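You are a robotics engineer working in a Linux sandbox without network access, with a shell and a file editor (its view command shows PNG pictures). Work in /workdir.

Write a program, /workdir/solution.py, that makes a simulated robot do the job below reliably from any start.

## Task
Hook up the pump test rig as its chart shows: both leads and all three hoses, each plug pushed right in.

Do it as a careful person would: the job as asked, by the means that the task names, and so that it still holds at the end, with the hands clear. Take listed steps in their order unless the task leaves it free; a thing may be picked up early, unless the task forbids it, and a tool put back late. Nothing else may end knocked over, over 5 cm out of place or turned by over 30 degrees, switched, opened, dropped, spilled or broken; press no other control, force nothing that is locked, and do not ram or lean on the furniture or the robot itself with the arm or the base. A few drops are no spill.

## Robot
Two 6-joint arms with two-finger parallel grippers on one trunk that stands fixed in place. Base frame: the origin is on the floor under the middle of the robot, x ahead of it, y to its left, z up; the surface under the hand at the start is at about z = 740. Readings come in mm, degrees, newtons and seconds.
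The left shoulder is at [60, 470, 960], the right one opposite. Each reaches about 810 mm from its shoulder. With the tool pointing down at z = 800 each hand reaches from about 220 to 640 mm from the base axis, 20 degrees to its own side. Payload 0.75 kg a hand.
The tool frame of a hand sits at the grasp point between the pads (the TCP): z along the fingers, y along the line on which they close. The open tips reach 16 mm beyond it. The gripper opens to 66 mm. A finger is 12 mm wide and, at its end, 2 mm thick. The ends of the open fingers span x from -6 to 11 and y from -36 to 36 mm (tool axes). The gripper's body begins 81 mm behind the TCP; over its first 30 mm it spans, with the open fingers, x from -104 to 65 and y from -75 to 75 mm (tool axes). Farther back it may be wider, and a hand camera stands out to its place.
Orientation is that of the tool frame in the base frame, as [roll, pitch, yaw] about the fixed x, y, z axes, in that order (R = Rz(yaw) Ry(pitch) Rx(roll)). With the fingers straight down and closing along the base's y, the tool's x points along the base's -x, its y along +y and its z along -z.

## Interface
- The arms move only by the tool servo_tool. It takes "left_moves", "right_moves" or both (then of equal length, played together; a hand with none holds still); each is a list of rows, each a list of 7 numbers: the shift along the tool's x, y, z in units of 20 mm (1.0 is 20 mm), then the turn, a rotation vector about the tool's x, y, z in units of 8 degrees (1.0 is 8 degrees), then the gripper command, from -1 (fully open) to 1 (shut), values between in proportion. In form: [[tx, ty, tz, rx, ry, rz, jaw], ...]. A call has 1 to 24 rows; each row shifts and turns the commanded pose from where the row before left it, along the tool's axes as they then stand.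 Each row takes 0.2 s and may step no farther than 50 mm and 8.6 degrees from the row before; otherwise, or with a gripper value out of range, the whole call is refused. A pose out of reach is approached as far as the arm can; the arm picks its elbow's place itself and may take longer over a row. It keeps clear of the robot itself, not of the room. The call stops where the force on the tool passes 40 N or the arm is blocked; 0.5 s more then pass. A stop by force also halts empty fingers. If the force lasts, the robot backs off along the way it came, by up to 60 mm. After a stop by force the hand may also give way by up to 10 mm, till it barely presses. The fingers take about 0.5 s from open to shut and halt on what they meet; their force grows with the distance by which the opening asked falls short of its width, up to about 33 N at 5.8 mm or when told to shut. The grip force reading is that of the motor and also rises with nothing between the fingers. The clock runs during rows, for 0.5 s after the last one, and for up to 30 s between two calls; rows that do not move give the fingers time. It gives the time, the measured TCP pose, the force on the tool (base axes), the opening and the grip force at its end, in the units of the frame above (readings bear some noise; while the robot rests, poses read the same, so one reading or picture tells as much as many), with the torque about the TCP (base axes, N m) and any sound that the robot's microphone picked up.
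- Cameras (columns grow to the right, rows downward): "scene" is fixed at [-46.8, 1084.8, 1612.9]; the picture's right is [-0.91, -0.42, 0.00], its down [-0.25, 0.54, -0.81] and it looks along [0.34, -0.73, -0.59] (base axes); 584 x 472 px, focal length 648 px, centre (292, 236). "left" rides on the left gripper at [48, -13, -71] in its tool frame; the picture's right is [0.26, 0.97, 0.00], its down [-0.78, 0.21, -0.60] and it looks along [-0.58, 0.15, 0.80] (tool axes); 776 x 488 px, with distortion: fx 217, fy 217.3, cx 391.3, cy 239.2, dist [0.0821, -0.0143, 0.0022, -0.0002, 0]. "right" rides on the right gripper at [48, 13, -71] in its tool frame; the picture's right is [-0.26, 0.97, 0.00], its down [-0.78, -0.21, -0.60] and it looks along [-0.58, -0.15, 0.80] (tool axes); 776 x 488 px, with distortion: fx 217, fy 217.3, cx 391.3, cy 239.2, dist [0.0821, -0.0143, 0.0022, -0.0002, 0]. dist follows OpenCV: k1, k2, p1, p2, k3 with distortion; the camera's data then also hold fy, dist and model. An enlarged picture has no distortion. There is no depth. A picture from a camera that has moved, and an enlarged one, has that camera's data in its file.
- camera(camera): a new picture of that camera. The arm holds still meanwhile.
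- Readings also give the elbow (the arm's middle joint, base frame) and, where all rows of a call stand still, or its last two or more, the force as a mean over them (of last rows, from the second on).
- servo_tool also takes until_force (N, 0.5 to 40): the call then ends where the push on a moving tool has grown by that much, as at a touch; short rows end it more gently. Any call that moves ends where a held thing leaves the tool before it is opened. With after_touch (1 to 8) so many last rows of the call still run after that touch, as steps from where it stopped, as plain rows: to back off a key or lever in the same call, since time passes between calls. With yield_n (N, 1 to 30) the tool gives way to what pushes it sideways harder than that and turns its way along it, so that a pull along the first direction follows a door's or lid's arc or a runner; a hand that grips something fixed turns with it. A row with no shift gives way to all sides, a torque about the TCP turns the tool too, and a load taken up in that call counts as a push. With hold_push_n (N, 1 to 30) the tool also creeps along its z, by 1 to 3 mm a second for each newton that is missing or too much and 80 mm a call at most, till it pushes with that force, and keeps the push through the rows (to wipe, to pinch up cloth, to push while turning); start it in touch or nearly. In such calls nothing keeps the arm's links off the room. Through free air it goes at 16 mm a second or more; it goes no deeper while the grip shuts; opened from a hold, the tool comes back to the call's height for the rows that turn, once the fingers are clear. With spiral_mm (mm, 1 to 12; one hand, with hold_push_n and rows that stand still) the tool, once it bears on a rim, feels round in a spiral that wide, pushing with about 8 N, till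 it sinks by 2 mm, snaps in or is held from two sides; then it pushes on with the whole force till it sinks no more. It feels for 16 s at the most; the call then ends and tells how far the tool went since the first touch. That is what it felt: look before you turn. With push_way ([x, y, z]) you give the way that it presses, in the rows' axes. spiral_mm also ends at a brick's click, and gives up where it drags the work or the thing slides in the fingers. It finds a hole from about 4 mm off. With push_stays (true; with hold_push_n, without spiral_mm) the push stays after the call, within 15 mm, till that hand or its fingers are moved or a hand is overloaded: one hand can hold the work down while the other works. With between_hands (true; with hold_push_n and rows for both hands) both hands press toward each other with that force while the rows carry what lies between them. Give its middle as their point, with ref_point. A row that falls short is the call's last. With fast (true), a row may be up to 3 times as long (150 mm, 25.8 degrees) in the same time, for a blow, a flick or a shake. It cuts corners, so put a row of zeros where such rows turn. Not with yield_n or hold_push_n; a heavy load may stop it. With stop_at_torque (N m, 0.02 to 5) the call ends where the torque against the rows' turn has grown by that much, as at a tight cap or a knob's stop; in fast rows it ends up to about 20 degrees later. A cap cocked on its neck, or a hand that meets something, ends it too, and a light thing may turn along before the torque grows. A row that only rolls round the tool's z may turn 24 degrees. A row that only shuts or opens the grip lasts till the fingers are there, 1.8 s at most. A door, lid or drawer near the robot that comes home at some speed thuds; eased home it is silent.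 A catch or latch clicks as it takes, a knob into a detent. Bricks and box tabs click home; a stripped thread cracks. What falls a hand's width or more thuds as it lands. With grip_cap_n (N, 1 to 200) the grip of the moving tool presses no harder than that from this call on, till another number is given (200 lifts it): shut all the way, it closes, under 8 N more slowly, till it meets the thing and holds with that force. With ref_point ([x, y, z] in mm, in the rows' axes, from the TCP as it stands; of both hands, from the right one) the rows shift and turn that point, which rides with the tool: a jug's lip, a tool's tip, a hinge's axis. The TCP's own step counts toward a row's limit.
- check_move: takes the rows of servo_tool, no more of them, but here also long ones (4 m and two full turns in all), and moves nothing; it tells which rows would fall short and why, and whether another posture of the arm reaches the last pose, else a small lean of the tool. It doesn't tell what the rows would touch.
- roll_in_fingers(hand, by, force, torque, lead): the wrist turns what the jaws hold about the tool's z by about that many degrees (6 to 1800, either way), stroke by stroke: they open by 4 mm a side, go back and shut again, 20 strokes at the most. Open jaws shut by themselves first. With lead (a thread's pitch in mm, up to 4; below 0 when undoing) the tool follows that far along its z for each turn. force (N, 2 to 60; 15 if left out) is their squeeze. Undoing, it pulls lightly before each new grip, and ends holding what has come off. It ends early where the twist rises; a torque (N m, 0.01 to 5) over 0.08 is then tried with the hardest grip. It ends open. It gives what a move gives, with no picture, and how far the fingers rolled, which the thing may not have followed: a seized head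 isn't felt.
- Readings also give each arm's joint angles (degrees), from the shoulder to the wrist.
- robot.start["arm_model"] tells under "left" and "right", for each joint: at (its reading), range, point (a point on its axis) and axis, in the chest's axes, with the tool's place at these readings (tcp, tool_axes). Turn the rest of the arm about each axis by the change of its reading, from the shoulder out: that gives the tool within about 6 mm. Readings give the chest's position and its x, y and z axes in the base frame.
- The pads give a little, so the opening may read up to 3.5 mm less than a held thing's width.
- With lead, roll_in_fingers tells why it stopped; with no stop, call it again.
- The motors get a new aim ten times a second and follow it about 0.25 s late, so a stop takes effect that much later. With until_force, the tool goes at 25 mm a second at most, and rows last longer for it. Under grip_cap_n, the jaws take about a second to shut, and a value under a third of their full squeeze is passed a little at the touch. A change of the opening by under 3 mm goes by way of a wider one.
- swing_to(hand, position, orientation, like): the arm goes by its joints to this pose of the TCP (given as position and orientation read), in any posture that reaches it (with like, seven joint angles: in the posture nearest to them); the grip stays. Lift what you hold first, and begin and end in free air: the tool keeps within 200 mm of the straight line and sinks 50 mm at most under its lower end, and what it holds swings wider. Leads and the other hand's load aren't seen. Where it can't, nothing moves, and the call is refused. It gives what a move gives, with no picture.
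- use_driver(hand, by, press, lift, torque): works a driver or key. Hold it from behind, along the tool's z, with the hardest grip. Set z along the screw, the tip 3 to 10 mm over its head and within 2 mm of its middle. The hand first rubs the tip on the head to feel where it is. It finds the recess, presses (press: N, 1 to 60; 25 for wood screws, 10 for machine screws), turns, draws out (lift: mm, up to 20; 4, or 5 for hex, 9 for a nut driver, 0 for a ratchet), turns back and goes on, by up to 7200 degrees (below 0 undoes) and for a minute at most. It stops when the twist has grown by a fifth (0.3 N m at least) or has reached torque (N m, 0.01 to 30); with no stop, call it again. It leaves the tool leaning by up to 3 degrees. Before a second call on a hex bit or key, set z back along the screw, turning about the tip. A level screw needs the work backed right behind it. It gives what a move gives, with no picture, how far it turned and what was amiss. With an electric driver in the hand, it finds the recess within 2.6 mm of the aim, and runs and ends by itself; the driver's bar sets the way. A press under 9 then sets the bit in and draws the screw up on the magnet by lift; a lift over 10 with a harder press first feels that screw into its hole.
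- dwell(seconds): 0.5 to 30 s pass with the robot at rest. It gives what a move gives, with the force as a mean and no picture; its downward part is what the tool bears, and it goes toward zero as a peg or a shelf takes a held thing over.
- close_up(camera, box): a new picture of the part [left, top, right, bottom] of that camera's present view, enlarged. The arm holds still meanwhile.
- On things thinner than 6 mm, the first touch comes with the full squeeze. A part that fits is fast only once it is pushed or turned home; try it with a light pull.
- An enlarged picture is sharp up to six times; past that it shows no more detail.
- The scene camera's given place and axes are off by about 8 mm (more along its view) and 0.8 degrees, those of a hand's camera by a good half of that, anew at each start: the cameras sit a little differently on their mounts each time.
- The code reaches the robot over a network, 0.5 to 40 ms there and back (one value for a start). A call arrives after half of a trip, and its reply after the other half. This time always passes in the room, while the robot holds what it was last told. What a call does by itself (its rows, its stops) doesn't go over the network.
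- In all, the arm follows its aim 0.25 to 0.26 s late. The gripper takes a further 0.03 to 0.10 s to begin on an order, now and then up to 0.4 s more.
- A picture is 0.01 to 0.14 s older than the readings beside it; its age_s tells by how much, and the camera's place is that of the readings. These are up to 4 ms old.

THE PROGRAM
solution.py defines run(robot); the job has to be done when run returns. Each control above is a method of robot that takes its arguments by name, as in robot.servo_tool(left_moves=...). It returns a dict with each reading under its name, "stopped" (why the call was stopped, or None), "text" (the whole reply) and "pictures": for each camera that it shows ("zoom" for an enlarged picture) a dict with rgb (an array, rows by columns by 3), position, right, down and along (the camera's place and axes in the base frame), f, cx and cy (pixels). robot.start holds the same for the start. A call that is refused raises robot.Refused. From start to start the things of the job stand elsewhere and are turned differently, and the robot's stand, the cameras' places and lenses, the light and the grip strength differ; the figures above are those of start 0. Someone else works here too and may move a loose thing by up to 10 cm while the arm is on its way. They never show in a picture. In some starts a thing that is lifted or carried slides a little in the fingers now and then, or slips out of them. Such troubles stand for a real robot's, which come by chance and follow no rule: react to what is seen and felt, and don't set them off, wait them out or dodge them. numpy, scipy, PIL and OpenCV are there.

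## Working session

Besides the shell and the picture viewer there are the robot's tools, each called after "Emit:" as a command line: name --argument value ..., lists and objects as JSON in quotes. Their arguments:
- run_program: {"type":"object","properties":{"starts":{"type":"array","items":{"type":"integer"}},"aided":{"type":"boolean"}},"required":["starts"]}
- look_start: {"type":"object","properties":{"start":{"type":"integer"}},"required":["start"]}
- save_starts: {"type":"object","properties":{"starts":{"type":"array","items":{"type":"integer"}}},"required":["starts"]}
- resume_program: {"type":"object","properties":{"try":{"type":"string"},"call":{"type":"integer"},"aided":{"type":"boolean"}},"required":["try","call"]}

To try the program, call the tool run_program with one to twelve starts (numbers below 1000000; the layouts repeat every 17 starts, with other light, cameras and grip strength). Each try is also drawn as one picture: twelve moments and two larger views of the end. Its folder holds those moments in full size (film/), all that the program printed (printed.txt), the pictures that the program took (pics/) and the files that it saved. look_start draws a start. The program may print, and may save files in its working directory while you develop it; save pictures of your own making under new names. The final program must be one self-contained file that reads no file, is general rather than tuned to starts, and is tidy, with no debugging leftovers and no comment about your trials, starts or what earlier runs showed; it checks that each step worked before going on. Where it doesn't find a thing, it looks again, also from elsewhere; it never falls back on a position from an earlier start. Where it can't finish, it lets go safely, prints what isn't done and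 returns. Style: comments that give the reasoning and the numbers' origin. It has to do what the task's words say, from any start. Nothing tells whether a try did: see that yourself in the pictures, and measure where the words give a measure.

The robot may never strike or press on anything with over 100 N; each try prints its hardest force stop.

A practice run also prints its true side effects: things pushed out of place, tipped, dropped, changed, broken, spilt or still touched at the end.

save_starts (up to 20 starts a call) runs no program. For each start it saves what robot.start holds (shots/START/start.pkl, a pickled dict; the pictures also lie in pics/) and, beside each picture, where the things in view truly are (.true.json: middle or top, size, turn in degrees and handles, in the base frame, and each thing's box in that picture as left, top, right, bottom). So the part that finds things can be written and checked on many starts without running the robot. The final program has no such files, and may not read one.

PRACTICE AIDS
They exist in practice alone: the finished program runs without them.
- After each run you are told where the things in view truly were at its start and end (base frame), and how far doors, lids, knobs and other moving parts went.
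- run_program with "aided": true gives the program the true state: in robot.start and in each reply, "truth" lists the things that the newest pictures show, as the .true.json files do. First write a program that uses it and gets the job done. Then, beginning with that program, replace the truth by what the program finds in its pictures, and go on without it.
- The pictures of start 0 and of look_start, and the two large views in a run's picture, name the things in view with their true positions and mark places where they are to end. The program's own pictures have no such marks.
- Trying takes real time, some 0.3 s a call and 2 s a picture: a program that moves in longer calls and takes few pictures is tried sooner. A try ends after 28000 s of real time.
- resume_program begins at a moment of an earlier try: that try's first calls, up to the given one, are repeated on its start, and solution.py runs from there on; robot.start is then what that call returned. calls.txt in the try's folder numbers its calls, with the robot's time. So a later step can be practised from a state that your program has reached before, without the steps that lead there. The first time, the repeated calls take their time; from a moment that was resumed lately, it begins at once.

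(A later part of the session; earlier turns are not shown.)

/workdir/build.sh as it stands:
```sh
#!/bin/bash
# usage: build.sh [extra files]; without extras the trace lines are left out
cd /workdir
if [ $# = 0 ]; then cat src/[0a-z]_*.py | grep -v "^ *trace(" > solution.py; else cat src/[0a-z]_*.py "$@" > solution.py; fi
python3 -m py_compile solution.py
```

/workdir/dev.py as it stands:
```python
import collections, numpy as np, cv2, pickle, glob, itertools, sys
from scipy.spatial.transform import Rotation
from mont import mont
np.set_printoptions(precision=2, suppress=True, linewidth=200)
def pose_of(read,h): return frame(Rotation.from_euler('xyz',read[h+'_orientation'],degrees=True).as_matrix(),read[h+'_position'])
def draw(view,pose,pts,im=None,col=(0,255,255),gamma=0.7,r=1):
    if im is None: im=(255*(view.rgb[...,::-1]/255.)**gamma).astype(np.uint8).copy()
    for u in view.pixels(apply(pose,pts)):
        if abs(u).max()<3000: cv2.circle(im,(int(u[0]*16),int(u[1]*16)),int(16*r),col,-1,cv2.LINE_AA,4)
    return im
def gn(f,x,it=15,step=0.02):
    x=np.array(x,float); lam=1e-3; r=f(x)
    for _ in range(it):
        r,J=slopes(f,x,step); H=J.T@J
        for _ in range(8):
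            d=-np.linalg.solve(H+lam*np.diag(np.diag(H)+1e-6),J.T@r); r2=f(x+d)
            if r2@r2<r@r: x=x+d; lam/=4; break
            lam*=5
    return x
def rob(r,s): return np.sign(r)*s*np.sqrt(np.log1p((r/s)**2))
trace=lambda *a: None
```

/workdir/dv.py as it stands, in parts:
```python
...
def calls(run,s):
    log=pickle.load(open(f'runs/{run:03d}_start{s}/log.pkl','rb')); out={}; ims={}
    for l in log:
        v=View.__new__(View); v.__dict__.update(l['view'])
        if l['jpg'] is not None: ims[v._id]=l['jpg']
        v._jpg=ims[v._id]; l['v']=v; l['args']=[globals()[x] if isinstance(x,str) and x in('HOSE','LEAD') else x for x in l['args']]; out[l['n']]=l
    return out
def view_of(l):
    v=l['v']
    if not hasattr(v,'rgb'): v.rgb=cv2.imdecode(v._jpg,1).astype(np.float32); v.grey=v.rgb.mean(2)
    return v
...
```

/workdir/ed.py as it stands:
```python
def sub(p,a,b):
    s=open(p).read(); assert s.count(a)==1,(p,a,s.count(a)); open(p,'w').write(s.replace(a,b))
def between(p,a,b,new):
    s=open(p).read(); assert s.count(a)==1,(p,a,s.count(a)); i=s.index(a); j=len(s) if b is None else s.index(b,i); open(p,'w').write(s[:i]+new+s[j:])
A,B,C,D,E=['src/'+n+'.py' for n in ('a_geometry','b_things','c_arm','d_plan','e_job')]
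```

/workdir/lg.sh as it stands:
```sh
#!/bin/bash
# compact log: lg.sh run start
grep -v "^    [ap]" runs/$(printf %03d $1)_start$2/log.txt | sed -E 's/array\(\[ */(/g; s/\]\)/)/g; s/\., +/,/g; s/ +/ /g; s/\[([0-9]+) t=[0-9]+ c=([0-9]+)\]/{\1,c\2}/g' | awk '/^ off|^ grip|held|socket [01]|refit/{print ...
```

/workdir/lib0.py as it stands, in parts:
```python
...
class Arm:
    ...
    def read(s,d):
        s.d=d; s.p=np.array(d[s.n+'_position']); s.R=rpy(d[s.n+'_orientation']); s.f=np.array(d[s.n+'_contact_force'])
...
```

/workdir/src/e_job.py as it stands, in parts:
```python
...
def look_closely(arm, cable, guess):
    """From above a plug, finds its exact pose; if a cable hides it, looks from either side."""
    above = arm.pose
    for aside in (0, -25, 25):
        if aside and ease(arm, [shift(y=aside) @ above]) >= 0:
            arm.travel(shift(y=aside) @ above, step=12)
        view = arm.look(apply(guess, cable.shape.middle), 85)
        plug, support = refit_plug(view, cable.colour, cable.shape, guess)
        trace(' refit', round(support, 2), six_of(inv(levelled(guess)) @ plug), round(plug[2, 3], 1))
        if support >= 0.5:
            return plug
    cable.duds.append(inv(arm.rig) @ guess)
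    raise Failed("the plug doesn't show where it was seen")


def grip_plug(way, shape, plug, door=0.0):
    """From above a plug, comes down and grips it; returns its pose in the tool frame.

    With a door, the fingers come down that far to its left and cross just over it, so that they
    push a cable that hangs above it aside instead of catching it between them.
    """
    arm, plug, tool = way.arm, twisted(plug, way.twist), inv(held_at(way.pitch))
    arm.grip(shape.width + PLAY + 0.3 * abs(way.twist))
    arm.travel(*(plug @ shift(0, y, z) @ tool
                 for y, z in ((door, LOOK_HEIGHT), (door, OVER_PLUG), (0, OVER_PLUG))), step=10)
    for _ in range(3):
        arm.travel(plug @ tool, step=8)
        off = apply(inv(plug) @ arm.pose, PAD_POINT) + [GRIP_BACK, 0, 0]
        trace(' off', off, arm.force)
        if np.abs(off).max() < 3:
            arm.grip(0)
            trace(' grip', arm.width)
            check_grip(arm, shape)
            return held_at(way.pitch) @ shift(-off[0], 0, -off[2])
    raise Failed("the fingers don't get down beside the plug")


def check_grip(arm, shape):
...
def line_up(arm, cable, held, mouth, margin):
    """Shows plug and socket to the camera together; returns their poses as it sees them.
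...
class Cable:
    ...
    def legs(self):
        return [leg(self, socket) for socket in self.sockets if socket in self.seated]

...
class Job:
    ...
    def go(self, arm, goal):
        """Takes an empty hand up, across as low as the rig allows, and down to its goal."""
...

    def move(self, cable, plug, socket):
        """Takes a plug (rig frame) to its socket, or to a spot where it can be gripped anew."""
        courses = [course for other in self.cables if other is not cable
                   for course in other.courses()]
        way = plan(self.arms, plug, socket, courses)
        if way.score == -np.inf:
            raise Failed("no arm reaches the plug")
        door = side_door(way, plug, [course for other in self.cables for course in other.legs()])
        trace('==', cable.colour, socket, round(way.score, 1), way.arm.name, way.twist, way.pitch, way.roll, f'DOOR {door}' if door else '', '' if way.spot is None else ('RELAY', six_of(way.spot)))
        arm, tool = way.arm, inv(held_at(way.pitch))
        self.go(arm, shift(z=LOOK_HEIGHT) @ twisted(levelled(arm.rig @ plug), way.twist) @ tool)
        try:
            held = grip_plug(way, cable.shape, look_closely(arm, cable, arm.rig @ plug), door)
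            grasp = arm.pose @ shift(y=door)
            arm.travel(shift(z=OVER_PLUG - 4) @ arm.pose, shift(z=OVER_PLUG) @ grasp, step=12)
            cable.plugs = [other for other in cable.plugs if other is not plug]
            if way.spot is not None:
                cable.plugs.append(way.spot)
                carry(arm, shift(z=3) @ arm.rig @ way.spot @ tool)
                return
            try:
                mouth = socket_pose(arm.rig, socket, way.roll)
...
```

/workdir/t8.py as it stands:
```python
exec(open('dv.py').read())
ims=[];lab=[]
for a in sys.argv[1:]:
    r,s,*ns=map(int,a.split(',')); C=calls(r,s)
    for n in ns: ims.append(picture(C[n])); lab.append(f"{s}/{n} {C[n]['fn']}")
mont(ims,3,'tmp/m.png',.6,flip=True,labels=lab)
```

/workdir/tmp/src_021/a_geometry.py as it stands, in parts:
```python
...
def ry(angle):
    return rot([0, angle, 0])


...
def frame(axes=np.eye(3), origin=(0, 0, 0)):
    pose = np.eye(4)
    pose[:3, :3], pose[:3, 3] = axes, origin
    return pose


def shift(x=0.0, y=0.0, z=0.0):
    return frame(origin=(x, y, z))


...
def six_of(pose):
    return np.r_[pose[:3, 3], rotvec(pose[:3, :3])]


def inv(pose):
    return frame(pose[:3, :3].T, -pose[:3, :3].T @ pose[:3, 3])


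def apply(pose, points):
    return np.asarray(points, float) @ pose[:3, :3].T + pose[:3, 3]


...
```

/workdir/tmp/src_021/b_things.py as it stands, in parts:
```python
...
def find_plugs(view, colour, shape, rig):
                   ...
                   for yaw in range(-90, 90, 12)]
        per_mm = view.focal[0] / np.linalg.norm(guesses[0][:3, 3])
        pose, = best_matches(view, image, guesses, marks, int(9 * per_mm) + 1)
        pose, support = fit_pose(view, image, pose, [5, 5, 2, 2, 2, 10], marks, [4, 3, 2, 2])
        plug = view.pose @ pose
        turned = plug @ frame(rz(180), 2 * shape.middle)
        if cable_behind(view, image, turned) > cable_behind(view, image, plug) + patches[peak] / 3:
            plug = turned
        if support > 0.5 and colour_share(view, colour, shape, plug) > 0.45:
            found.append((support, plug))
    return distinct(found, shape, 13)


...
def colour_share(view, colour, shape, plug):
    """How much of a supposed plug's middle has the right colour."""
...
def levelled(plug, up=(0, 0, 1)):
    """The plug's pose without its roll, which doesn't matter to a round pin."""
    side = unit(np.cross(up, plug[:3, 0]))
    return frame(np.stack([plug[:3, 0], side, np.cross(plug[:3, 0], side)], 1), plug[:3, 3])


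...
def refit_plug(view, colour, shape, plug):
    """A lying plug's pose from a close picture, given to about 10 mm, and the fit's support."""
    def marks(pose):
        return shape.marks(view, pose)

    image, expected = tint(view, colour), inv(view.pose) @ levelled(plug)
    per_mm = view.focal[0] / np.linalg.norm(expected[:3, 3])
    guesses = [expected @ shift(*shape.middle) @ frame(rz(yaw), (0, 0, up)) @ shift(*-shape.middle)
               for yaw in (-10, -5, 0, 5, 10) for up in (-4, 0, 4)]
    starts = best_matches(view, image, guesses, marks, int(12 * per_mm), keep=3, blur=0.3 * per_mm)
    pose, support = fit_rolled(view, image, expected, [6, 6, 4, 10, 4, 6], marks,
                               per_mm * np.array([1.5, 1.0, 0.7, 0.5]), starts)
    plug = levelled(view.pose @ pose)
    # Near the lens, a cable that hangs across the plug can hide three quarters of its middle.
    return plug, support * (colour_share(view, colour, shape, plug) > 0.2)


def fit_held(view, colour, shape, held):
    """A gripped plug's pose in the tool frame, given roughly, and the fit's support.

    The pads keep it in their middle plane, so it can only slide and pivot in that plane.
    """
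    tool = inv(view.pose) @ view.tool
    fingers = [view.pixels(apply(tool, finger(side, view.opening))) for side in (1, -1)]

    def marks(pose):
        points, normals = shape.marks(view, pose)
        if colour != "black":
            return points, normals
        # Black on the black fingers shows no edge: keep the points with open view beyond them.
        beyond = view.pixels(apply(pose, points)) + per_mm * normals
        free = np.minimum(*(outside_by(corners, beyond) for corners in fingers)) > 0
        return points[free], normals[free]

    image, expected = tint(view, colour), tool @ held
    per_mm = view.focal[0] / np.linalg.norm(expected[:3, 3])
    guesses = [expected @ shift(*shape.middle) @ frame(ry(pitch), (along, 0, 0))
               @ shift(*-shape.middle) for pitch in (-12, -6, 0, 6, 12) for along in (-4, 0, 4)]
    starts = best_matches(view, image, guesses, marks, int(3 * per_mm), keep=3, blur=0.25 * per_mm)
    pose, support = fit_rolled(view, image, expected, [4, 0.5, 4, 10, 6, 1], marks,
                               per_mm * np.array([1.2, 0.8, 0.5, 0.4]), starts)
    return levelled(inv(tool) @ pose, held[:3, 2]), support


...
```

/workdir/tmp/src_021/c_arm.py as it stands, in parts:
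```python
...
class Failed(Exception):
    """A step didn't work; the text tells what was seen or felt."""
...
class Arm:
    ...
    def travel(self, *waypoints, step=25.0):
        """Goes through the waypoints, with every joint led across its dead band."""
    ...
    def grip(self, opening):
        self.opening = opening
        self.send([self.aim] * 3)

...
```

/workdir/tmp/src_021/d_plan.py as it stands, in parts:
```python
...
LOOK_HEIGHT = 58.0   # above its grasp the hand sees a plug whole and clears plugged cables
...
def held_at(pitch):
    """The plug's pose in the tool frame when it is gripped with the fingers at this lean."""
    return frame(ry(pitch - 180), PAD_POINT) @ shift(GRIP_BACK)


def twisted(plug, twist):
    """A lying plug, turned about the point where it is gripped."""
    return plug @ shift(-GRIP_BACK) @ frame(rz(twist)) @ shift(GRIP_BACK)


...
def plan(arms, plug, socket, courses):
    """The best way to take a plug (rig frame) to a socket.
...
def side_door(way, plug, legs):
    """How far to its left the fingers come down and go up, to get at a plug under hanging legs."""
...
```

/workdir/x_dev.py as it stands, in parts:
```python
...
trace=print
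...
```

Emit:
run_program --starts '[103,121,141]' --aided true

```text
start 103: the program ran to its end; ended at 1283 s after 727 calls; force stops 1, the hardest at 54 N; side effects: none; picture: runs/022_start103/film.png
truly, at the start (base frame, mm): red lead middle [358.0, 455.0, 743.0]; red power plug middle [482.0, 451.0, 748.0], turned -108.0 degrees; red power plug middle [460.0, 384.0, 748.0], turned -108.0 degrees; black lead middle [353.0, 198.0, 743.0]; black power plug middle [434.0, 292.0, 748.0], turned -57.0 degrees; black power plug middle [472.0, 233.0, 748.0], turned -57.0 degrees; blue hose middle [397.0, 92.0, 744.0]; blue hose plug middle [508.0, 151.0, 748.0], turned -78.0 degrees; blue hose plug middle [522.0, 83.0, 748.0], turned -78.0 degrees; yellow hose middle [314.0, -34.0, 744.0]; yellow hose plug middle [439.0, -32.0, 748.0], turned -105.0 degrees; yellow hose plug middle [420.0, -100.0, 748.0], turned -105.0 degrees; green hose middle [333.0, -191.0, 744.0]; green hose plug middle [455.0, -163.0, 748.0], turned -93.0 degrees; green hose plug middle [451.0, -233.0, 748.0], turned -93.0 degrees
truly, at the end (base frame, mm): red lead middle [436.0, 453.0, 771.0]; red power plug middle [560.0, 418.0, 792.0], turned 90.0 degrees; red power plug middle [480.0, 380.0, 755.0], turned 7.0 degrees; black lead middle [450.0, 268.0, 767.0]; black power plug middle [560.0, 358.0, 792.0], turned -90.0 degrees; black power plug middle [560.0, 179.0, 792.0], turned -90.0 degrees; blue hose middle [447.0, 54.0, 767.0]; blue hose plug middle [562.0, 123.0, 792.0], turned -90.0 degrees; blue hose plug middle [562.0, -12.0, 792.0], turned -90.0 degrees; yellow hose middle [459.0, -48.0, 769.0]; yellow hose plug middle [562.0, 67.0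, 792.0], turned -90.0 degrees; yellow hose plug middle [562.0, -169.0, 792.0], turned -92.0 degrees; green hose middle [448.0, -159.0, 767.0]; green hose plug middle [562.0, -82.0, 792.0], turned -91.0 degrees; green hose plug middle [562.0, -234.0, 792.0], turned -90.0 degrees; brown spares box right front ear middle [330.0, -521.0, 741.0], turned to -0.0 degrees (shut 90.0, open 0.0)
truly, parts that move: brown spares box right front ear turns from 90 (shut) to 0 (open) degrees: -0 at the start, -0 to -0 on the way, -0 at the end
Not done: red in SUPPLY OUT missed 0 relay 2 door 6 press 1 stops 1 heard ['thud'] calls 727 ["with the blue cable: the fingers hold 0.0 mm, which isn't one plug", "with the black cable: the fingers hold 0.0 mm, which isn't one plug", 'with the red cable: FAULT layback', "with the red cable: the plug doesn't show where it was seen", "with the yellow cable: the fingers hold 0.2 mm, which isn't one plug", "with the green cable: the fingers hold 0.1 mm, which isn't one plug", "with the green cable: the fingers don't get down beside the plug", 'with the red cable: no arm reaches the plug', "with the red cable: the plug doesn't show where it was seen", "with the green cable: the fingers don't get down beside the plug", 'with the red cable: stopped in row 24 (left hand): the force on the tool passed ', "with the red cable: the plug doesn't show where it was seen", "with the red cable: the plug doesn't show where it was seen", "with the red cable: the plug doesn't show where it was seen"]

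start 121: the program ran to its end; ended at 963 s after 564 calls; force stops 0; side effects: none; picture: runs/022_start121/film.png
truly, at the start (base frame, mm): red lead middle [330.0, 461.0, 743.0]; red power plug middle [451.0, 436.0, 748.0], turned -118.0 degrees; red power plug middle [418.0, 374.0, 748.0], turned -118.0 degrees; black lead middle [289.0, 297.0, 743.0]; black power plug middle [412.0, 302.0, 748.0], turned -104.0 degrees; black power plug middle [395.0, 234.0, 748.0], turned -104.0 degrees; blue hose middle [339.0, 193.0, 744.0]; blue hose plug middle [468.0, 210.0, 748.0], turned -110.0 degrees; blue hose plug middle [445.0, 145.0, 748.0], turned -110.0 degrees; yellow hose middle [295.0, -33.0, 744.0]; yellow hose plug middle [409.0, 19.0, 748.0], turned -82.0 degrees; yellow hose plug middle [419.0, -51.0, 748.0], turned -82.0 degrees; green hose middle [260.0, -170.0, 744.0]; green hose plug middle [345.0, -78.0, 748.0], turned -59.0 degrees; green hose plug middle [381.0, -137.0, 748.0], turned -59.0 degrees; cell pack middle [320.0, -305.0, 748.0], turned 0.0 degrees
truly, at the end (base frame, mm): red lead middle [397.0, 394.0, 766.0]; red power plug middle [509.0, 468.0, 792.0], turned -89.0 degrees; red power plug middle [510.0, 318.0, 792.0], turned -90.0 degrees; black lead middle [400.0, 319.0, 766.0]; black power plug middle [509.0, 408.0, 791.0], turned -90.0 degrees; black power plug middle [510.0, 229.0, 792.0], turned -90.0 degrees; blue hose middle [400.0, 87.0, 768.0]; blue hose plug middle [512.0, 173.0, 792.0], turned -90.0 degrees; blue hose plug middle [512.0, 38.0, 792.0], turned -90.0 degrees; yellow hose middle [409.0, 5.0, 772.0]; yellow hose plug middle [512.0, 117.0, 792.0], turned -90.0 degrees; yellow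 hose plug middle [512.0, -119.0, 792.0], turned -91.0 degrees; green hose middle [398.0, -109.0, 767.0]; green hose plug middle [512.0, -32.0, 792.0], turned -90.0 degrees; green hose plug middle [512.0, -184.0, 792.0], turned -90.0 degrees; brown spares box right front ear middle [280.0, -471.0, 741.0], turned to -0.0 degrees (shut 90.0, open 0.0)
truly, parts that move: brown spares box right front ear turns from 90 (shut) to 0 (open) degrees: -0 at the start, -0 to -0 on the way, -0 at the end; brown spares box wall top turns from 90 (shut) to 0 (open) degrees: -0 at the start, -0 to -0 on the way, -0 at the end
All ten plugs are seen right in. missed 0 relay 2 door 2 press 0 stops 0 heard [] calls 564 ["with the red cable: the fingers hold 0.1 mm, which isn't one plug", "with the yellow cable: the fingers hold 0.1 mm, which isn't one plug", 'with the blue cable: FAULT layback', "with the blue cable: the fingers hold 0.0 mm, which isn't one plug", "with the green cable: the fingers hold 0.0 mm, which isn't one plug"]

start 141: the program ran to its end; ended at 941 s after 559 calls; force stops 0; side effects: none; picture: runs/022_start141/film.png
truly, at the start (base frame, mm): red lead middle [358.0, 350.0, 743.0]; red power plug middle [442.0, 442.0, 748.0], turned -59.0 degrees; red power plug middle [477.0, 382.0, 748.0], turned -57.0 degrees; black lead middle [306.0, 247.0, 743.0]; black power plug middle [421.0, 285.0, 748.0], turned -86.0 degrees; black power plug middle [427.0, 232.0, 748.0], turned -84.0 degrees; blue hose middle [291.0, 143.0, 744.0]; blue hose plug middle [419.0, 131.0, 748.0], turned -101.0 degrees; blue hose plug middle [388.0, 72.0, 748.0], turned -112.0 degrees; yellow hose middle [334.0, 0.0, 744.0]; yellow hose plug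 middle [453.0, -44.0, 748.0], turned -125.0 degrees; yellow hose plug middle [409.0, -98.0, 748.0], turned -125.0 degrees; green hose middle [354.0, -215.0, 744.0]; green hose plug middle [479.0, -211.0, 748.0], turned -104.0 degrees; green hose plug middle [462.0, -279.0, 748.0], turned -104.0 degrees; cell pack middle [320.0, -355.0, 748.0], turned 0.0 degrees
truly, at the end (base frame, mm): red lead middle [397.0, 342.0, 768.0]; red power plug middle [510.0, 418.0, 792.0], turned -90.0 degrees; red power plug middle [510.0, 268.0, 792.0], turned -90.0 degrees; black lead middle [401.0, 271.0, 766.0]; black power plug middle [510.0, 357.0, 792.0], turned -89.0 degrees; black power plug middle [510.0, 179.0, 792.0], turned -89.0 degrees; blue hose middle [397.0, 56.0, 767.0]; blue hose plug middle [512.0, 123.0, 792.0], turned -90.0 degrees; blue hose plug middle [512.0, -12.0, 792.0], turned -90.0 degrees; yellow hose middle [411.0, -57.0, 772.0]; yellow hose plug middle [512.0, 67.0, 792.0], turned 91.0 degrees; yellow hose plug middle [512.0, -170.0, 792.0], turned -103.0 degrees; green hose middle [396.0, -159.0, 774.0]; green hose plug middle [512.0, -82.0, 792.0], turned -90.0 degrees; green hose plug middle [512.0, -234.0, 792.0], turned -90.0 degrees; brown spares box right front ear middle [280.0, -521.0, 741.0], turned to -0.0 degrees (shut 90.0, open 0.0)
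truly, parts that move: brown spares box right front ear turns from 90 (shut) to 0 (open) degrees: -0 at the start, -0 to -0 on the way, -0 at the end; brown spares box inner wall turns from 90 (shut) to 0 (open) degrees: -0 at the start, -0 to -0 on the way, -0 at the end
All ten plugs are seen right in. missed 0 relay 2 door 2 press 0 stops 0 heard ['thud'] calls 559 ["with the red cable: the fingers hold 0.0 mm, which isn't one plug", "with the black cable: the fingers hold 0.0 mm, which isn't one plug", 'with the yellow cable: FAULT layback', "with the yellow cable: the fingers hold 0.2 mm, which isn't one plug", "with the green cable: the fingers hold 0.0 mm, which isn't one plug"]
```

```bash
cd /workdir && ./lg.sh 22 103 330 | grep -v inspect | sed -E 's/(\{[0-9]+,c[0-9]+\}){2,}(\{[0-9]+,c[0-9]+\})/..\2/' | sed -n '17,80p'
```

```text
{31,c127}black [(0.88, (-127,122,-45.), 33), (0.87, (-89,63,-45.), 33)]
== black TIMER OUT 9.7 left 0 30 10  |{32,c129} refit 0.99 [-0.6 0.8 0.2 -0. 0.2 -0.3] 748.0 | off [ 0.7 -2.2 1.4] [-2.2 0.9 2.1] | grip 14.9
FAULT lose black
HEARD 136 thud
Setback with the black cable: the fingers hold 0.0 mm, which isn't one plug
{33,c144}black [(0.87, (-79,44,-46.), -25), (0.86, (-29,175,-44.), -4)]
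== black PUMP POWER 6.2 left 0 20 0  |{34,c146} refit 0.96 [-0.9 -0.6 1.9 0. -0.8 0. ] 748.8 | off [0.1 3. 0.4] [-1.4 1.6 2.1] | grip 15.0 |{35,c154} held 1.0 [-0.3 0.2 0.9 -0. 0.8 0.4] 15.0 |{36,c155} socket 0.99 [1.1 0.9 0. ]
{37,c178}black [(0.87, (-28,178,-44.), 21)]
== black TIMER OUT 4.7 left 0 35 0 ('RELAY', (-80. , 29.2, -43.3, 0. , 0. , 0. )) |{38,c181} refit 0.87 [-1.3 0.3 0.9 -0. -0.3 -0.3] 749.4 | off [1.4 1. 0.4] [-1.2 0.4 1.3] | grip 15.1
{39,c192}black [(0.88, (-75,32,-45.), -2)]
== black TIMER OUT 8.5 left 0 25 10 DOOR 20  |{40,c194} refit 1.0 [-0.9 -0. 0.7 -0. -1.3 -0.1] 748.1 | off [ 0.2 -1.6 0.7] [-1.5 0.8 0.6] | grip 14.9 |{41,c202} held 1.0 [-0.4 -0. 0.5 0. 0.3 -0. ] 14.9 |{42,c203} socket 0.77 [1.1 0. 0.2]
{43,c224}red [(0.88, (-99,201,-45.), -18), (0.88, (-77,268,-45.), -18)]
== red SUPPLY OUT 1.8 left 0 15 0  |{44,c226} refit 1.0 [-0.6 -0.3 0.6 -0. 0.2 -0.1] 748.5 | off [-0.8 -1.2 -1.1] [-4.5 0.7 2.8] | grip 15.0 |{45,c234} held 0.78 [-0.5 -0.1 1.3 -0. -0.8 -0.1] 15.0 |{46,c235} socket 0.65 [0.8 0.9 0.2]
Setback with the red cable: FAULT layback
{47,c242}red [(0.88, (-94,203,-44.), -19), (0.87, (-89,303,-45.), 39)]
== red TIMER IN 9.0 left 0 30 20  |{48,c244} refit 0.9 [-1.7 -0.6 2.8 -0. -0.4 -1.1] 750.0 | off [0.3 1.4 0.3] [-2.3 0. 1.3] | grip 14.8 |{49,c252} held 0.75 [-0.1 0. 0.3 0. -1.3 0.3] 14.8 |{50,c253} socket 0.91 [1.7 0.2 0.4]
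{51,c274}red [(0.88, (-89,186,-42.), -73)]
== red SUPPLY OUT 10.5 left 0 30 10  |{52,c276} refit 0.39 [-1.2 -0.9 1.3 -0.2 1.6 6.5] 751.3 |{53,c278} refit 0.48 [-0.4 -1.1 0.3 -0.1 0.7 3.9] 750.3 |{54,c280} refit 0.33 [ 0.9 -1.8 -0.7 0.2 1.4 -7.5] 749.3
Setback with the red cable: the plug doesn't show where it was seen
{55,c288}yellow [(0.81, (-124,-215,-44.), -16), (0.81, (-142,-283,-44.), -15)]
== yellow GAUGE IN 8.6 right 0 40 0  |{56,c290} refit 1.0 [1.4 0.4 0.4 0. 0.8 0.2] 745.7 | off [ 0.3 0.9 -0.4] [-2.9 -2.2 5.8] | grip 15.9
FAULT lose yellow
Setback with the yellow cable: the fingers hold 0.2 mm, which isn't one plug
{57,c305}yellow [(0.85, (-35,-348,-44.), 8), (0.85, (-118,-197,-44.), 40)]
== yellow PUMP OUT -7.3 right -10 40 30 DOOR -15  |{58,c307} refit 0.99 [ 1.4 0.2 2.1 0. 2.1 -0.5] 747.2 | off [ 0.2 0.1 -0.4] [-1.1 -3.3 2.5] | grip 16.0 |{59,c315} held 0.8 [ 0.1 -0.4 -0.2 -0. -1.9 -0.4] 16.0 |{60,c316} socket 1.0 [ 1.9 -2.4 -0. ]
{61,c344}yellow [(0.81, (-39,-355,-43.), -15)]
== yellow GAUGE IN 10.5 right 0 40 0  |{62,c346} refit 0.94 [ 0.2 0.5 -0.2 -0.1 6.6 1.3] 746.7 | off [-0.5 -0.7 -2. ] [-0.7 0.3 1.3] | grip 18.1 |{63,c354} held 0.86 [ 0.1 -0.1 0.6 0. -1.5 0.2] 18.0 |{64,c355} socket 1.0 [ 1.9 -0.6 -0. ]
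{65,c379}green [(0.82, (-111,-413,-44.), -3), (0.62, (-105,-307,-42.), 6)]
== green GAUGE OUT 8.8 right 0 20 0 ('RELAY', (-80. , -400. , -43.3, 0. , 0. , 0. )) |{66,c381} refit 1.0 [ 1.5 0.3 -0.4 0. 0.6 0.4] 744.7 | off [2.9 0.1 1.1] [1.2 0. 2.1] | grip 16.0
{67,c392}green [(0.79, (-84,-400,-44.), 2), (0.64, (-104,-312,-43.), 8)]
== green GAUGE OUT 8.7 right 0 40 0  |{68,c395} refit 1.0 [ 2.3 0.2 0.2 -0. 0.8 -0.4] 745.7 | off [-0. 0.5 1.1] [-1. -2.8 2.2] | grip 16.0
FAULT lose green
Setback with the green cable: the fingers hold 0.1 mm, which isn't one plug
{69,c410}green [(0.87, (-43,-410,-44.), 16), (0.72, (-105,-302,-43.), 30)]
== green TANK RETURN 6.9 right -20 30 0 DOOR -45  |{70,c412} refit 0.77 [ 1.4 -0.7 0.4 0. 1.2 0.1] 746.4 | off [3.6 2.2 6.9] [-2.2 -2. 7.2] | off [4.2 2.8 5.3] [-0.2 -0.3 8.7] | off [3.2 1.5 3.7] [3.3 1.6 9.5]
Setback with the green cable: the fingers don't get down beside the plug
{97,c452}red [(0.75, (17,252,-38.), -2)]
Setback with the red cable: no arm reaches the plug
..{100,c458}red [(0.73, (-89,186,-43.), -74)]
== red SUPPLY OUT 10.5 left 0 30 10  |{101,c460} refit 0.39 [-1.4 -1.2 1.8 -0.2 2. 9.3] 751.0 |{102,c462} refit 0.42 [ 0.5 -1.5 0.7 -0. 1. 0.1] 749.8 |{103,c464} refit 0.31 [ 1.6 -1.7 -0.4 0.1 2.3 -2.8] 748.7
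Setback with the red cable: the plug doesn't show where it was seen
{104,c471}green [(0.86, (-44,-410,-44.), 16), (0.81, (-100,-320,-44.), 21)]
== green GAUGE OUT 3.8 right -20 40 0  |{105,c473} refit 1.0 [ 1.5 -0.2 1. 0. 1.5 -0.8] 746.4 | off [-0.6 1.3 -0.3] [-1.8 -1.2 1.2] | grip 15.8 |{106,c481} held 0.75 [-0.9 -0.2 -0. 0. -1.2 0.1] 15.8 |{107,c482} socket 1.0 [ 2. -0.4 -0.2]
{108,c506}green [(0.7, (-101,-318,-44.), 22)]
== green TANK RETURN 7.5 right -10 25 0 DOOR -35  |{109,c508} refit 0.89 [1.1 0.4 0.8 0. 0.3 0.2] 746.3 | off [5.2 1.6 7.6] [2.4 0.8 4.9] | off [4.1 1.4 5.1] [ 2.4 -0.4 7.8] | off [3.8 1.2 4.1] [ 4.3 3. 10.9]
Setback with the green cable: the fingers don't get down beside the plug
{110,c518}green [(0.75, (-100,-320,-44.), 27)]
== green TANK RETURN 7.0 right -20 30 0 DOOR -30  |{111,c520} refit 1.0 [ 1.7 -0.5 0.8 -0. -0.2 -0.4] 746.2 | off [1.1 0.1 0.9] [-2.3 -2. 2.5] | grip 16.0 |{112,c528} held 0.78 [ 1. -0.1 1.8 0. -0.7 0.6] 16.0 |{113,c529} socket 0.51 [ 0.3 -1. -1. ]
== PRESS yellow GAUGE IN 10.5 right 40 0 |{134,c578} refit 0.97 [ 1.1 0.2 -1. 0. 1.6 -1.8] 788.5 | off [-2.6 -0.9 -4.6] [-1.7 -1.4 2.3] | off [-2.4 0.2 -4.1] [ 0.4 1.5 -1.9] | off [-0.4 -0.2 -0.8] [ 0.1 -0.9 -2.1] | grip 17.8
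{139,c600}red [(0.67, (15,252,-38.), -2)]
== red SUPPLY OUT -4.3 left 10 45 0 DOOR 20 
STOPPED 601 stopped in row 24 (left hand): the force on the tool passed its limit at 54 N (the readings are from after the stop); the commanded pose is now the measured one
Setback with the red cable: stopped in row 24 (left hand): the force on the tool passed its limit at 54 N (the readings are from after the stop); the commanded pose is now the measured one
{140,c604}{141,c606}red [(0.68, (-159,320,-46.), 118)]
== red SUPPLY OUT 10.0 left 0 25 0  |{142,c609} refit 0.4 [ 4.9 2.3 1.8 0. 0.3 -0.2] 747.9 |{143,c611} refit 0.38 [ 0.5 -3.5 1.7 -0. -0.4 -2.2] 747.8 |{144,c613} refit 0.39 [ 0.7 9.6 1.8 -0. 0.1 0.8] 747.9
Setback with the red cable: the plug doesn't show where it was seen
..{170,c649}red [(0.65, (-171,337,-46.), 125)]
== red SUPPLY OUT 10.0 left 0 25 0  |{171,c652} refit 0.28 [-1.3 5.7 0.1 0. 0. -2.2] 746.1 |{172,c654} refit 0.32 [-3.1 -1.1 0.1 -0. -0.4 -5. ] 746.2 |{173,c656} refit 0.32 [-6.2 2.8 -0.1 0. -0. -2.2] 746.0
Setback with the red cable: the plug doesn't show where it was seen
..{187,c690}red [(0.58, (-89,186,-44.), -75)]
== red SUPPLY OUT 10.5 left 0 30 10  |{188,c694} refit 0.39 [-0.5 -0.9 1.5 -0.1 0.9 8.4] 750.3 |{189,c696} refit 0.49 [ 0.3 -2. 1. 0. 2.1 -0.3] 749.9 |{190,c698} refit 0.32 [ 1.7 -2. 0.1 0.1 1.2 -5.3] 749.0
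Setback with the red cable: the plug doesn't show where it was seen
Not done: red in SUPPLY OUT
```

View /workdir/runs/022_start103/film.png

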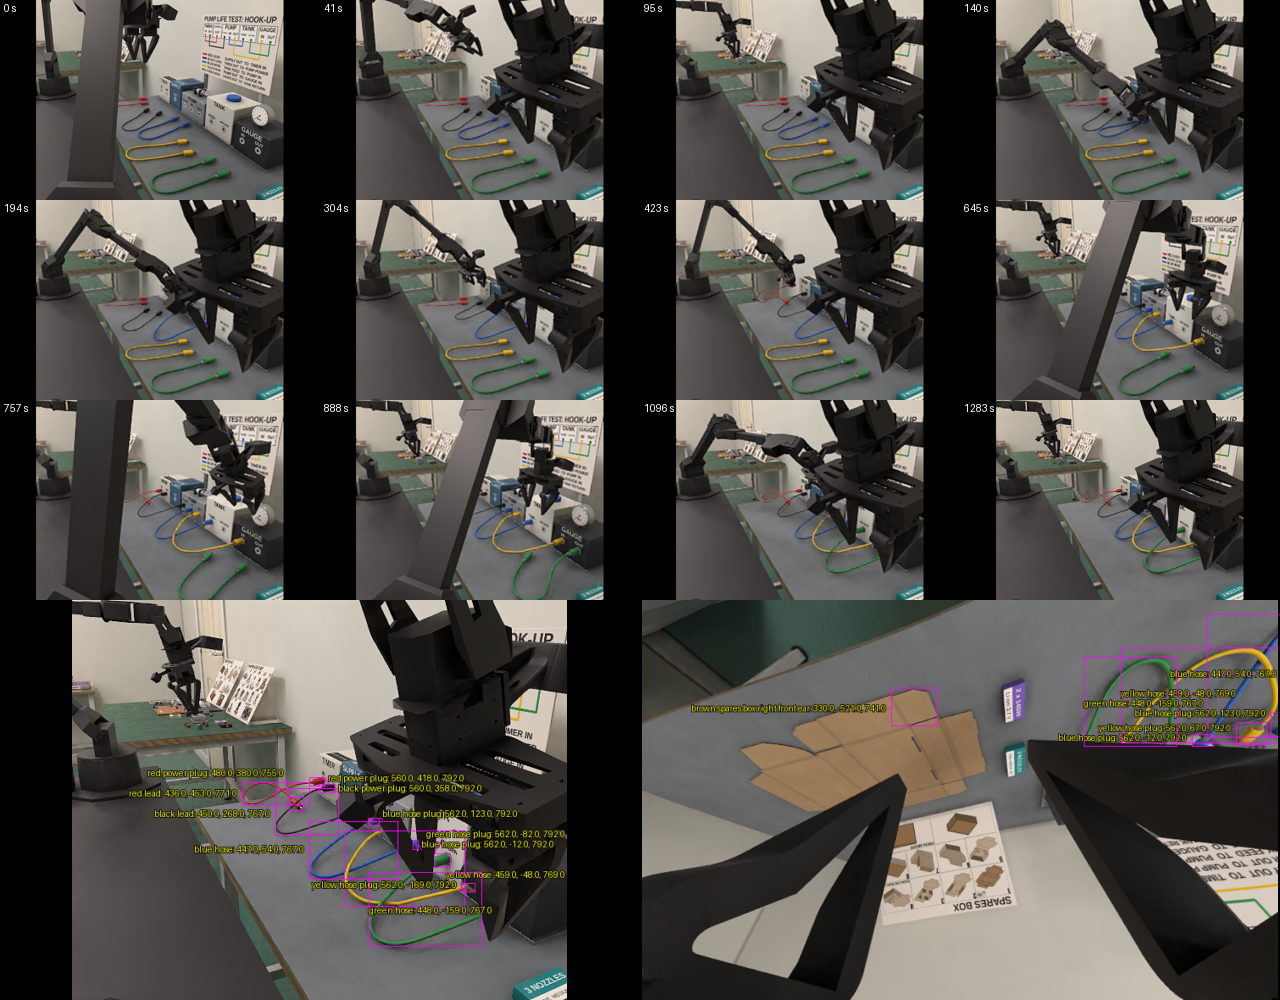

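```bash
cd /workdir && OMP_NUM_THREADS=1 python3 t8.py 22,103,47,51,52,53,139,141,142,109,70
```

```text
(no output)
```

View /workdir/tmp/m.png

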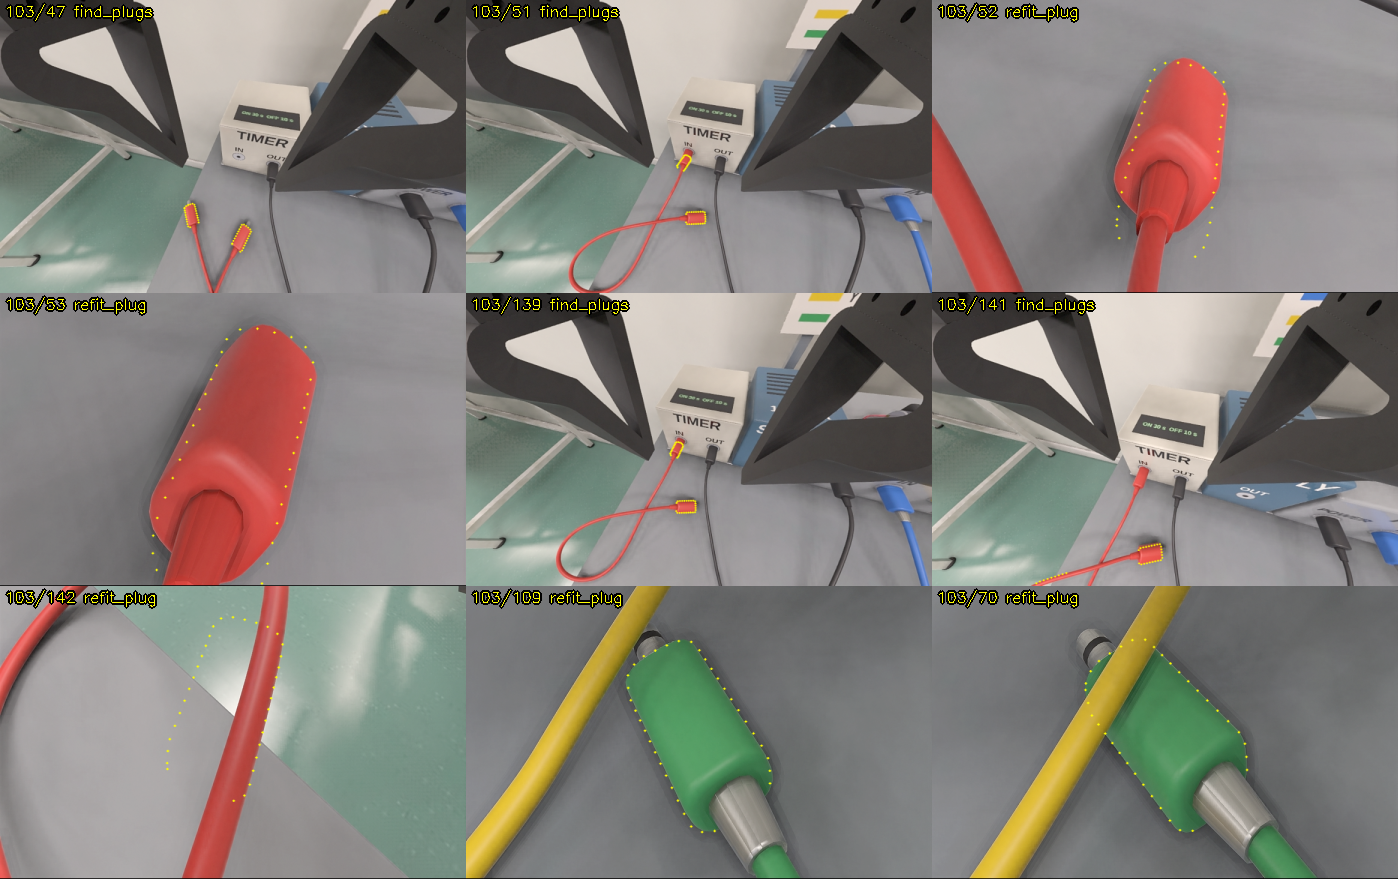

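```bash
cd /workdir && cat > t15.py <<'EOF'
exec(open('dv.py').read())
import time
np.set_printoptions(precision=1,suppress=True)
def tilted(plug,shape,tilt):
    pivot=np.array([shape.pin if tilt>0 else -shape.length,0,0])
    return levelled(plug)@shift(*shape.middle)@frame(ry(tilt),(0,0,abs(tilt)/4))@shift(*-shape.middle)
for f in sorted(glob.glob('runs/0*_start*/log.pkl')):
    r=int(f[5:8]); s=int(f.split('start')[1].split('/')[0])
    if r<20: continue
    C=calls(r,s)
    for n,l in C.items():
        if l['fn']=='refit_plug' and l['res'][1]<0.85 and l['args'][2][2,3]<770 and not (r==20 and n>60 and s==11):
            v=view_of(l); c,shape,g=l['args']; out=[]; t=time.time()
            for tilt in (0,-12,12,24,36):
                P,sup=refit_plug(v,c,shape,tilted(g,shape,tilt)); out.append(f'{sup:.2f}/{np.degrees(-np.arcsin(P[2,0])):.0f}/z{apply(P,shape.middle)[2]:.0f}')
            print(r,s,n,c,*out,f'{time.time()-t:.1f}s')
            for k in('rgb','grey'): l['v'].__dict__.pop(k,None)
EOF
OMP_NUM_THREADS=1 python3 t15.py
```

```text
20 10 45 blue 0.81/-1/z748 0.76/-10/z746 0.73/8/z751 0.52/19/z754 0.51/37/z759 8.5s
20 10 54 green 0.77/1/z750 0.65/-12/z749 0.70/6/z751 0.43/20/z755 0.32/36/z760 8.2s
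20 11 17 black 0.82/1/z745 0.52/-13/z746 0.73/8/z745 0.57/21/z748 0.53/34/z753 7.7s
20 11 58 green 0.80/-0/z746 0.62/-10/z744 0.75/7/z748 0.48/22/z749 0.42/35/z752 6.3s
20 9 21 black 0.78/0/z748 0.70/-13/z745 0.63/8/z750 0.52/22/z752 0.58/37/z759 6.9s
21 11 17 black 0.68/-1/z745 0.56/-13/z743 0.60/10/z746 0.50/22/z749 0.48/33/z753 6.9s
21 11 54 blue 0.73/1/z748 0.64/-12/z747 0.52/11/z747 0.67/21/z747 0.73/32/z746 7.0s
21 13 45 yellow 0.64/1/z747 0.49/-11/z750 1.00/13/z751 0.82/18/z753 0.55/35/z755 7.0s
21 13 56 green 0.75/-0/z748 0.65/-11/z747 0.63/9/z750 0.54/23/z753 0.48/34/z758 7.2s
21 16 30 black 0.78/-0/z747 0.69/-9/z747 0.76/8/z749 0.63/23/z752 0.48/35/z754 6.9s
21 16 34 black 0.79/-1/z746 0.60/-12/z746 0.56/8/z746 0.58/24/z753 0.56/35/z755 6.7s
21 5 37 black 0.80/-0/z750 0.67/-11/z747 0.71/7/z749 0.52/22/z754 0.45/34/z757 6.0s
21 6 26 black 0.85/-1/z745 0.63/-10/z748 0.63/11/z748 0.56/23/z750 0.60/34/z753 5.9s
21 6 30 black 0.79/-0/z746 0.76/-11/z744 0.64/8/z746 0.62/22/z751 0.61/34/z753 6.3s
21 8 29 black 0.85/0/z746 0.68/-10/z747 0.72/8/z749 0.62/21/z752 0.58/34/z754 6.6s
21 8 41 yellow 0.83/0/z747 0.66/-9/z750 0.79/6/z749 0.57/20/z747 0.49/33/z751 6.7s
22 103 52 red 0.39/2/z752 0.34/-11/z753 0.57/16/z754 1.00/25/z756 0.72/31/z756 7.6s
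22 103 53 red 0.48/1/z751 0.40/-11/z752 0.66/16/z752 1.00/24/z755 0.76/28/z757 6.6s
22 103 54 red 0.33/2/z750 0.23/-12/z750 0.47/15/z757 1.00/25/z756 0.74/28/z757 7.4s
22 103 70 green 0.77/0/z747 0.65/-11/z745 0.77/6/z748 0.46/20/z746 0.43/32/z748 6.6s
22 103 101 red 0.39/2/z752 0.30/-12/z751 0.46/15/z756 1.00/25/z756 0.68/31/z756 6.4s
22 103 102 red 0.42/1/z750 0.41/-11/z752 0.60/17/z751 1.00/24/z755 0.76/29/z756 7.0s
22 103 103 red 0.31/3/z749 0.24/-12/z750 0.43/15/z756 1.00/25/z756 0.94/27/z757 6.5s
22 103 142 red 0.40/0/z748 0.39/-12/z748 0.38/12/z750 0.39/24/z754 0.35/35/z756 6.6s
22 103 143 red 0.38/-0/z748 0.39/-12/z750 0.38/11/z751 0.37/23/z755 0.37/33/z757 7.2s
22 103 144 red 0.39/0/z748 0.44/-12/z752 0.44/12/z751 0.43/23/z754 0.22/35/z757 6.8s
22 103 171 red 0.28/0/z746 0.27/-12/z748 0.29/12/z751 0.36/25/z753 0.38/35/z756 6.2s
22 103 172 red 0.32/-0/z746 0.29/-11/z751 0.32/13/z751 0.38/24/z756 0.34/36/z760 6.4s
22 103 173 red 0.32/0/z746 0.28/-12/z748 0.34/11/z750 0.27/23/z753 0.29/34/z756 6.7s
22 103 188 red 0.39/1/z751 0.33/-11/z751 0.59/16/z754 1.00/25/z755 0.60/32/z756 6.5s
22 103 189 red 0.49/2/z751 0.42/-11/z751 0.60/16/z751 1.00/24/z755 0.75/29/z756 6.7s
22 103 190 red 0.32/2/z749 0.26/-12/z750 0.45/15/z756 1.00/25/z756 0.87/27/z757 7.1s
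22 121 62 green 0.73/-0/z749 0.64/-9/z751 0.68/6/z745 0.50/22/z752 0.52/34/z749 6.3s
22 141 32 black 0.76/-2/z746 0.62/-11/z749 0.59/10/z749 0.52/23/z754 0.50/35/z754 6.7s
22 141 35 black 0.79/-1/z749 0.64/-10/z748 0.60/13/z752 0.53/22/z755 0.54/33/z758 6.6s
```

```bash
cd /workdir && python3 - <<'EOF'
from ed import *
sub(B,'''        if support > 0.5 and colour_share(view, colour, shape, plug) > 0.45:
''','''        # A plug in its socket, taken to lie on the table, would lie behind the rig's face.
        before_rig = apply(inv(rig) @ plug, [shape.pin, 0, 0])[0] < 3
        if before_rig and support > 0.5 and colour_share(view, colour, shape, plug) > 0.45:
''')
sub(B,'''    """A lying plug's pose from a close picture, given to about 10 mm, and the fit's support."""
''','''    """A plug's pose from a close picture, given to about 10 mm, and the fit's support."""
''')
sub(B,'''def fit_held(''','''def refit_tipped(view, colour, shape, plug):
    """The same for a plug that its own cable, or one under it, may have tipped."""
    fits = [refit_plug(view, colour, shape, plug)]
    for tilt in (13, 26, -12):
        if max(support for _, support in fits) < 0.85:
            tip = frame(ry(tilt), shape.middle + [0, 0, abs(tilt) / 4]) @ shift(*-shape.middle)
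            tipped, support = refit_plug(view, colour, shape, levelled(plug) @ tip)
            fits.append((tipped, support - 0.15))  # lying flat is likelier
    return max(fits, key=lambda fit: fit[1])


def fit_held(''')
sub(E,'plug, support = refit_plug(view, cable.colour, cable.shape, guess)','plug, support = refit_tipped(view, cable.colour, cable.shape, guess)')
sub(E,'''    for _ in range(3):
        arm.travel(plug @ tool, step=8)
''','''    for _ in range(5):  # each go adds the way that is left to the command, a few newtons at most
        arm.travel(plug @ tool, step=8)
''')
sub(E,'''        if np.abs(off).max() < 3:
''','''        if np.all(np.abs(off) < [4, 3, 3]):
''')
sub(E,'''            return held_at(way.pitch) @ shift(-off[0], 0, -off[2])
''','''            return held_at(way.pitch) @ shift(-off[0], 0, -off[2])
        if np.linalg.norm(arm.force) > 20:  # more than friction and a hanging cable explain
            break
''')
between(E,'    def move(self, cable, plug, socket):','''            grasp = arm.pose @ shift(y=door)''','''    def come_over(self, cable, plug, socket):
        """Brings a hand over a plug; returns the way chosen and the plug's pose (rig frame)."""
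        courses = [course for other in self.cables if other is not cable
                   for course in other.courses()]
        for _ in range(2):  # a plug that proves to lie otherwise may need another way
            way = plan(self.arms, plug, socket, courses)
            trace('==', cable.colour, socket, round(way.score, 1), way.arm.name, way.twist, way.pitch, way.roll, '' if way.spot is None else ('RELAY', six_of(way.spot)))
            if way.score == -np.inf:
                raise Failed("no arm reaches the plug")
            arm, tool = way.arm, inv(held_at(way.pitch))
            guess = levelled(arm.rig @ plug)
            self.go(arm, shift(z=LOOK_HEIGHT) @ twisted(guess, way.twist) @ tool)
            seen = look_closely(arm, cable, guess)
            plug = inv(arm.rig) @ seen
            if seen[:3, 0] @ guess[:3, 0] > np.cos(np.radians(9)):
                break
        return way, plug

    def move(self, cable, plug, socket):
        """Takes a plug (rig frame) to its socket, or to a spot where it can be gripped anew."""
        way, seen = self.come_over(cable, plug, socket)
        door = side_door(way, seen, [course for other in self.cables for course in other.legs()])
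        trace(f' DOOR {door} {seen[:2, 3]}' if door else '', end='')
        arm, tool = way.arm, inv(held_at(way.pitch))
        try:
            held = grip_plug(way, cable.shape, arm.rig @ seen, door)
''')
EOF
cat > x_fault.py <<'EOF'

# development only: exercises the program's own recovery paths
_plug_in=plug_in; _N=dict(p=0,r=0)
def plug_in(arm,cable,held,mouth):
    _N['p']+=1
    if _N['p'] in (1,4,9,12):
        print('FAULT lose',cable.colour); arm.grip(45); arm.grip(0)
    if _N['p'] in (7,):
        line_up(arm,cable,held,mouth,4); raise Failed('FAULT layback')
    return _plug_in(arm,cable,held,mouth)
EOF
./build.sh x_dev.py x_fault.py && echo ok
```

```text
ok
```

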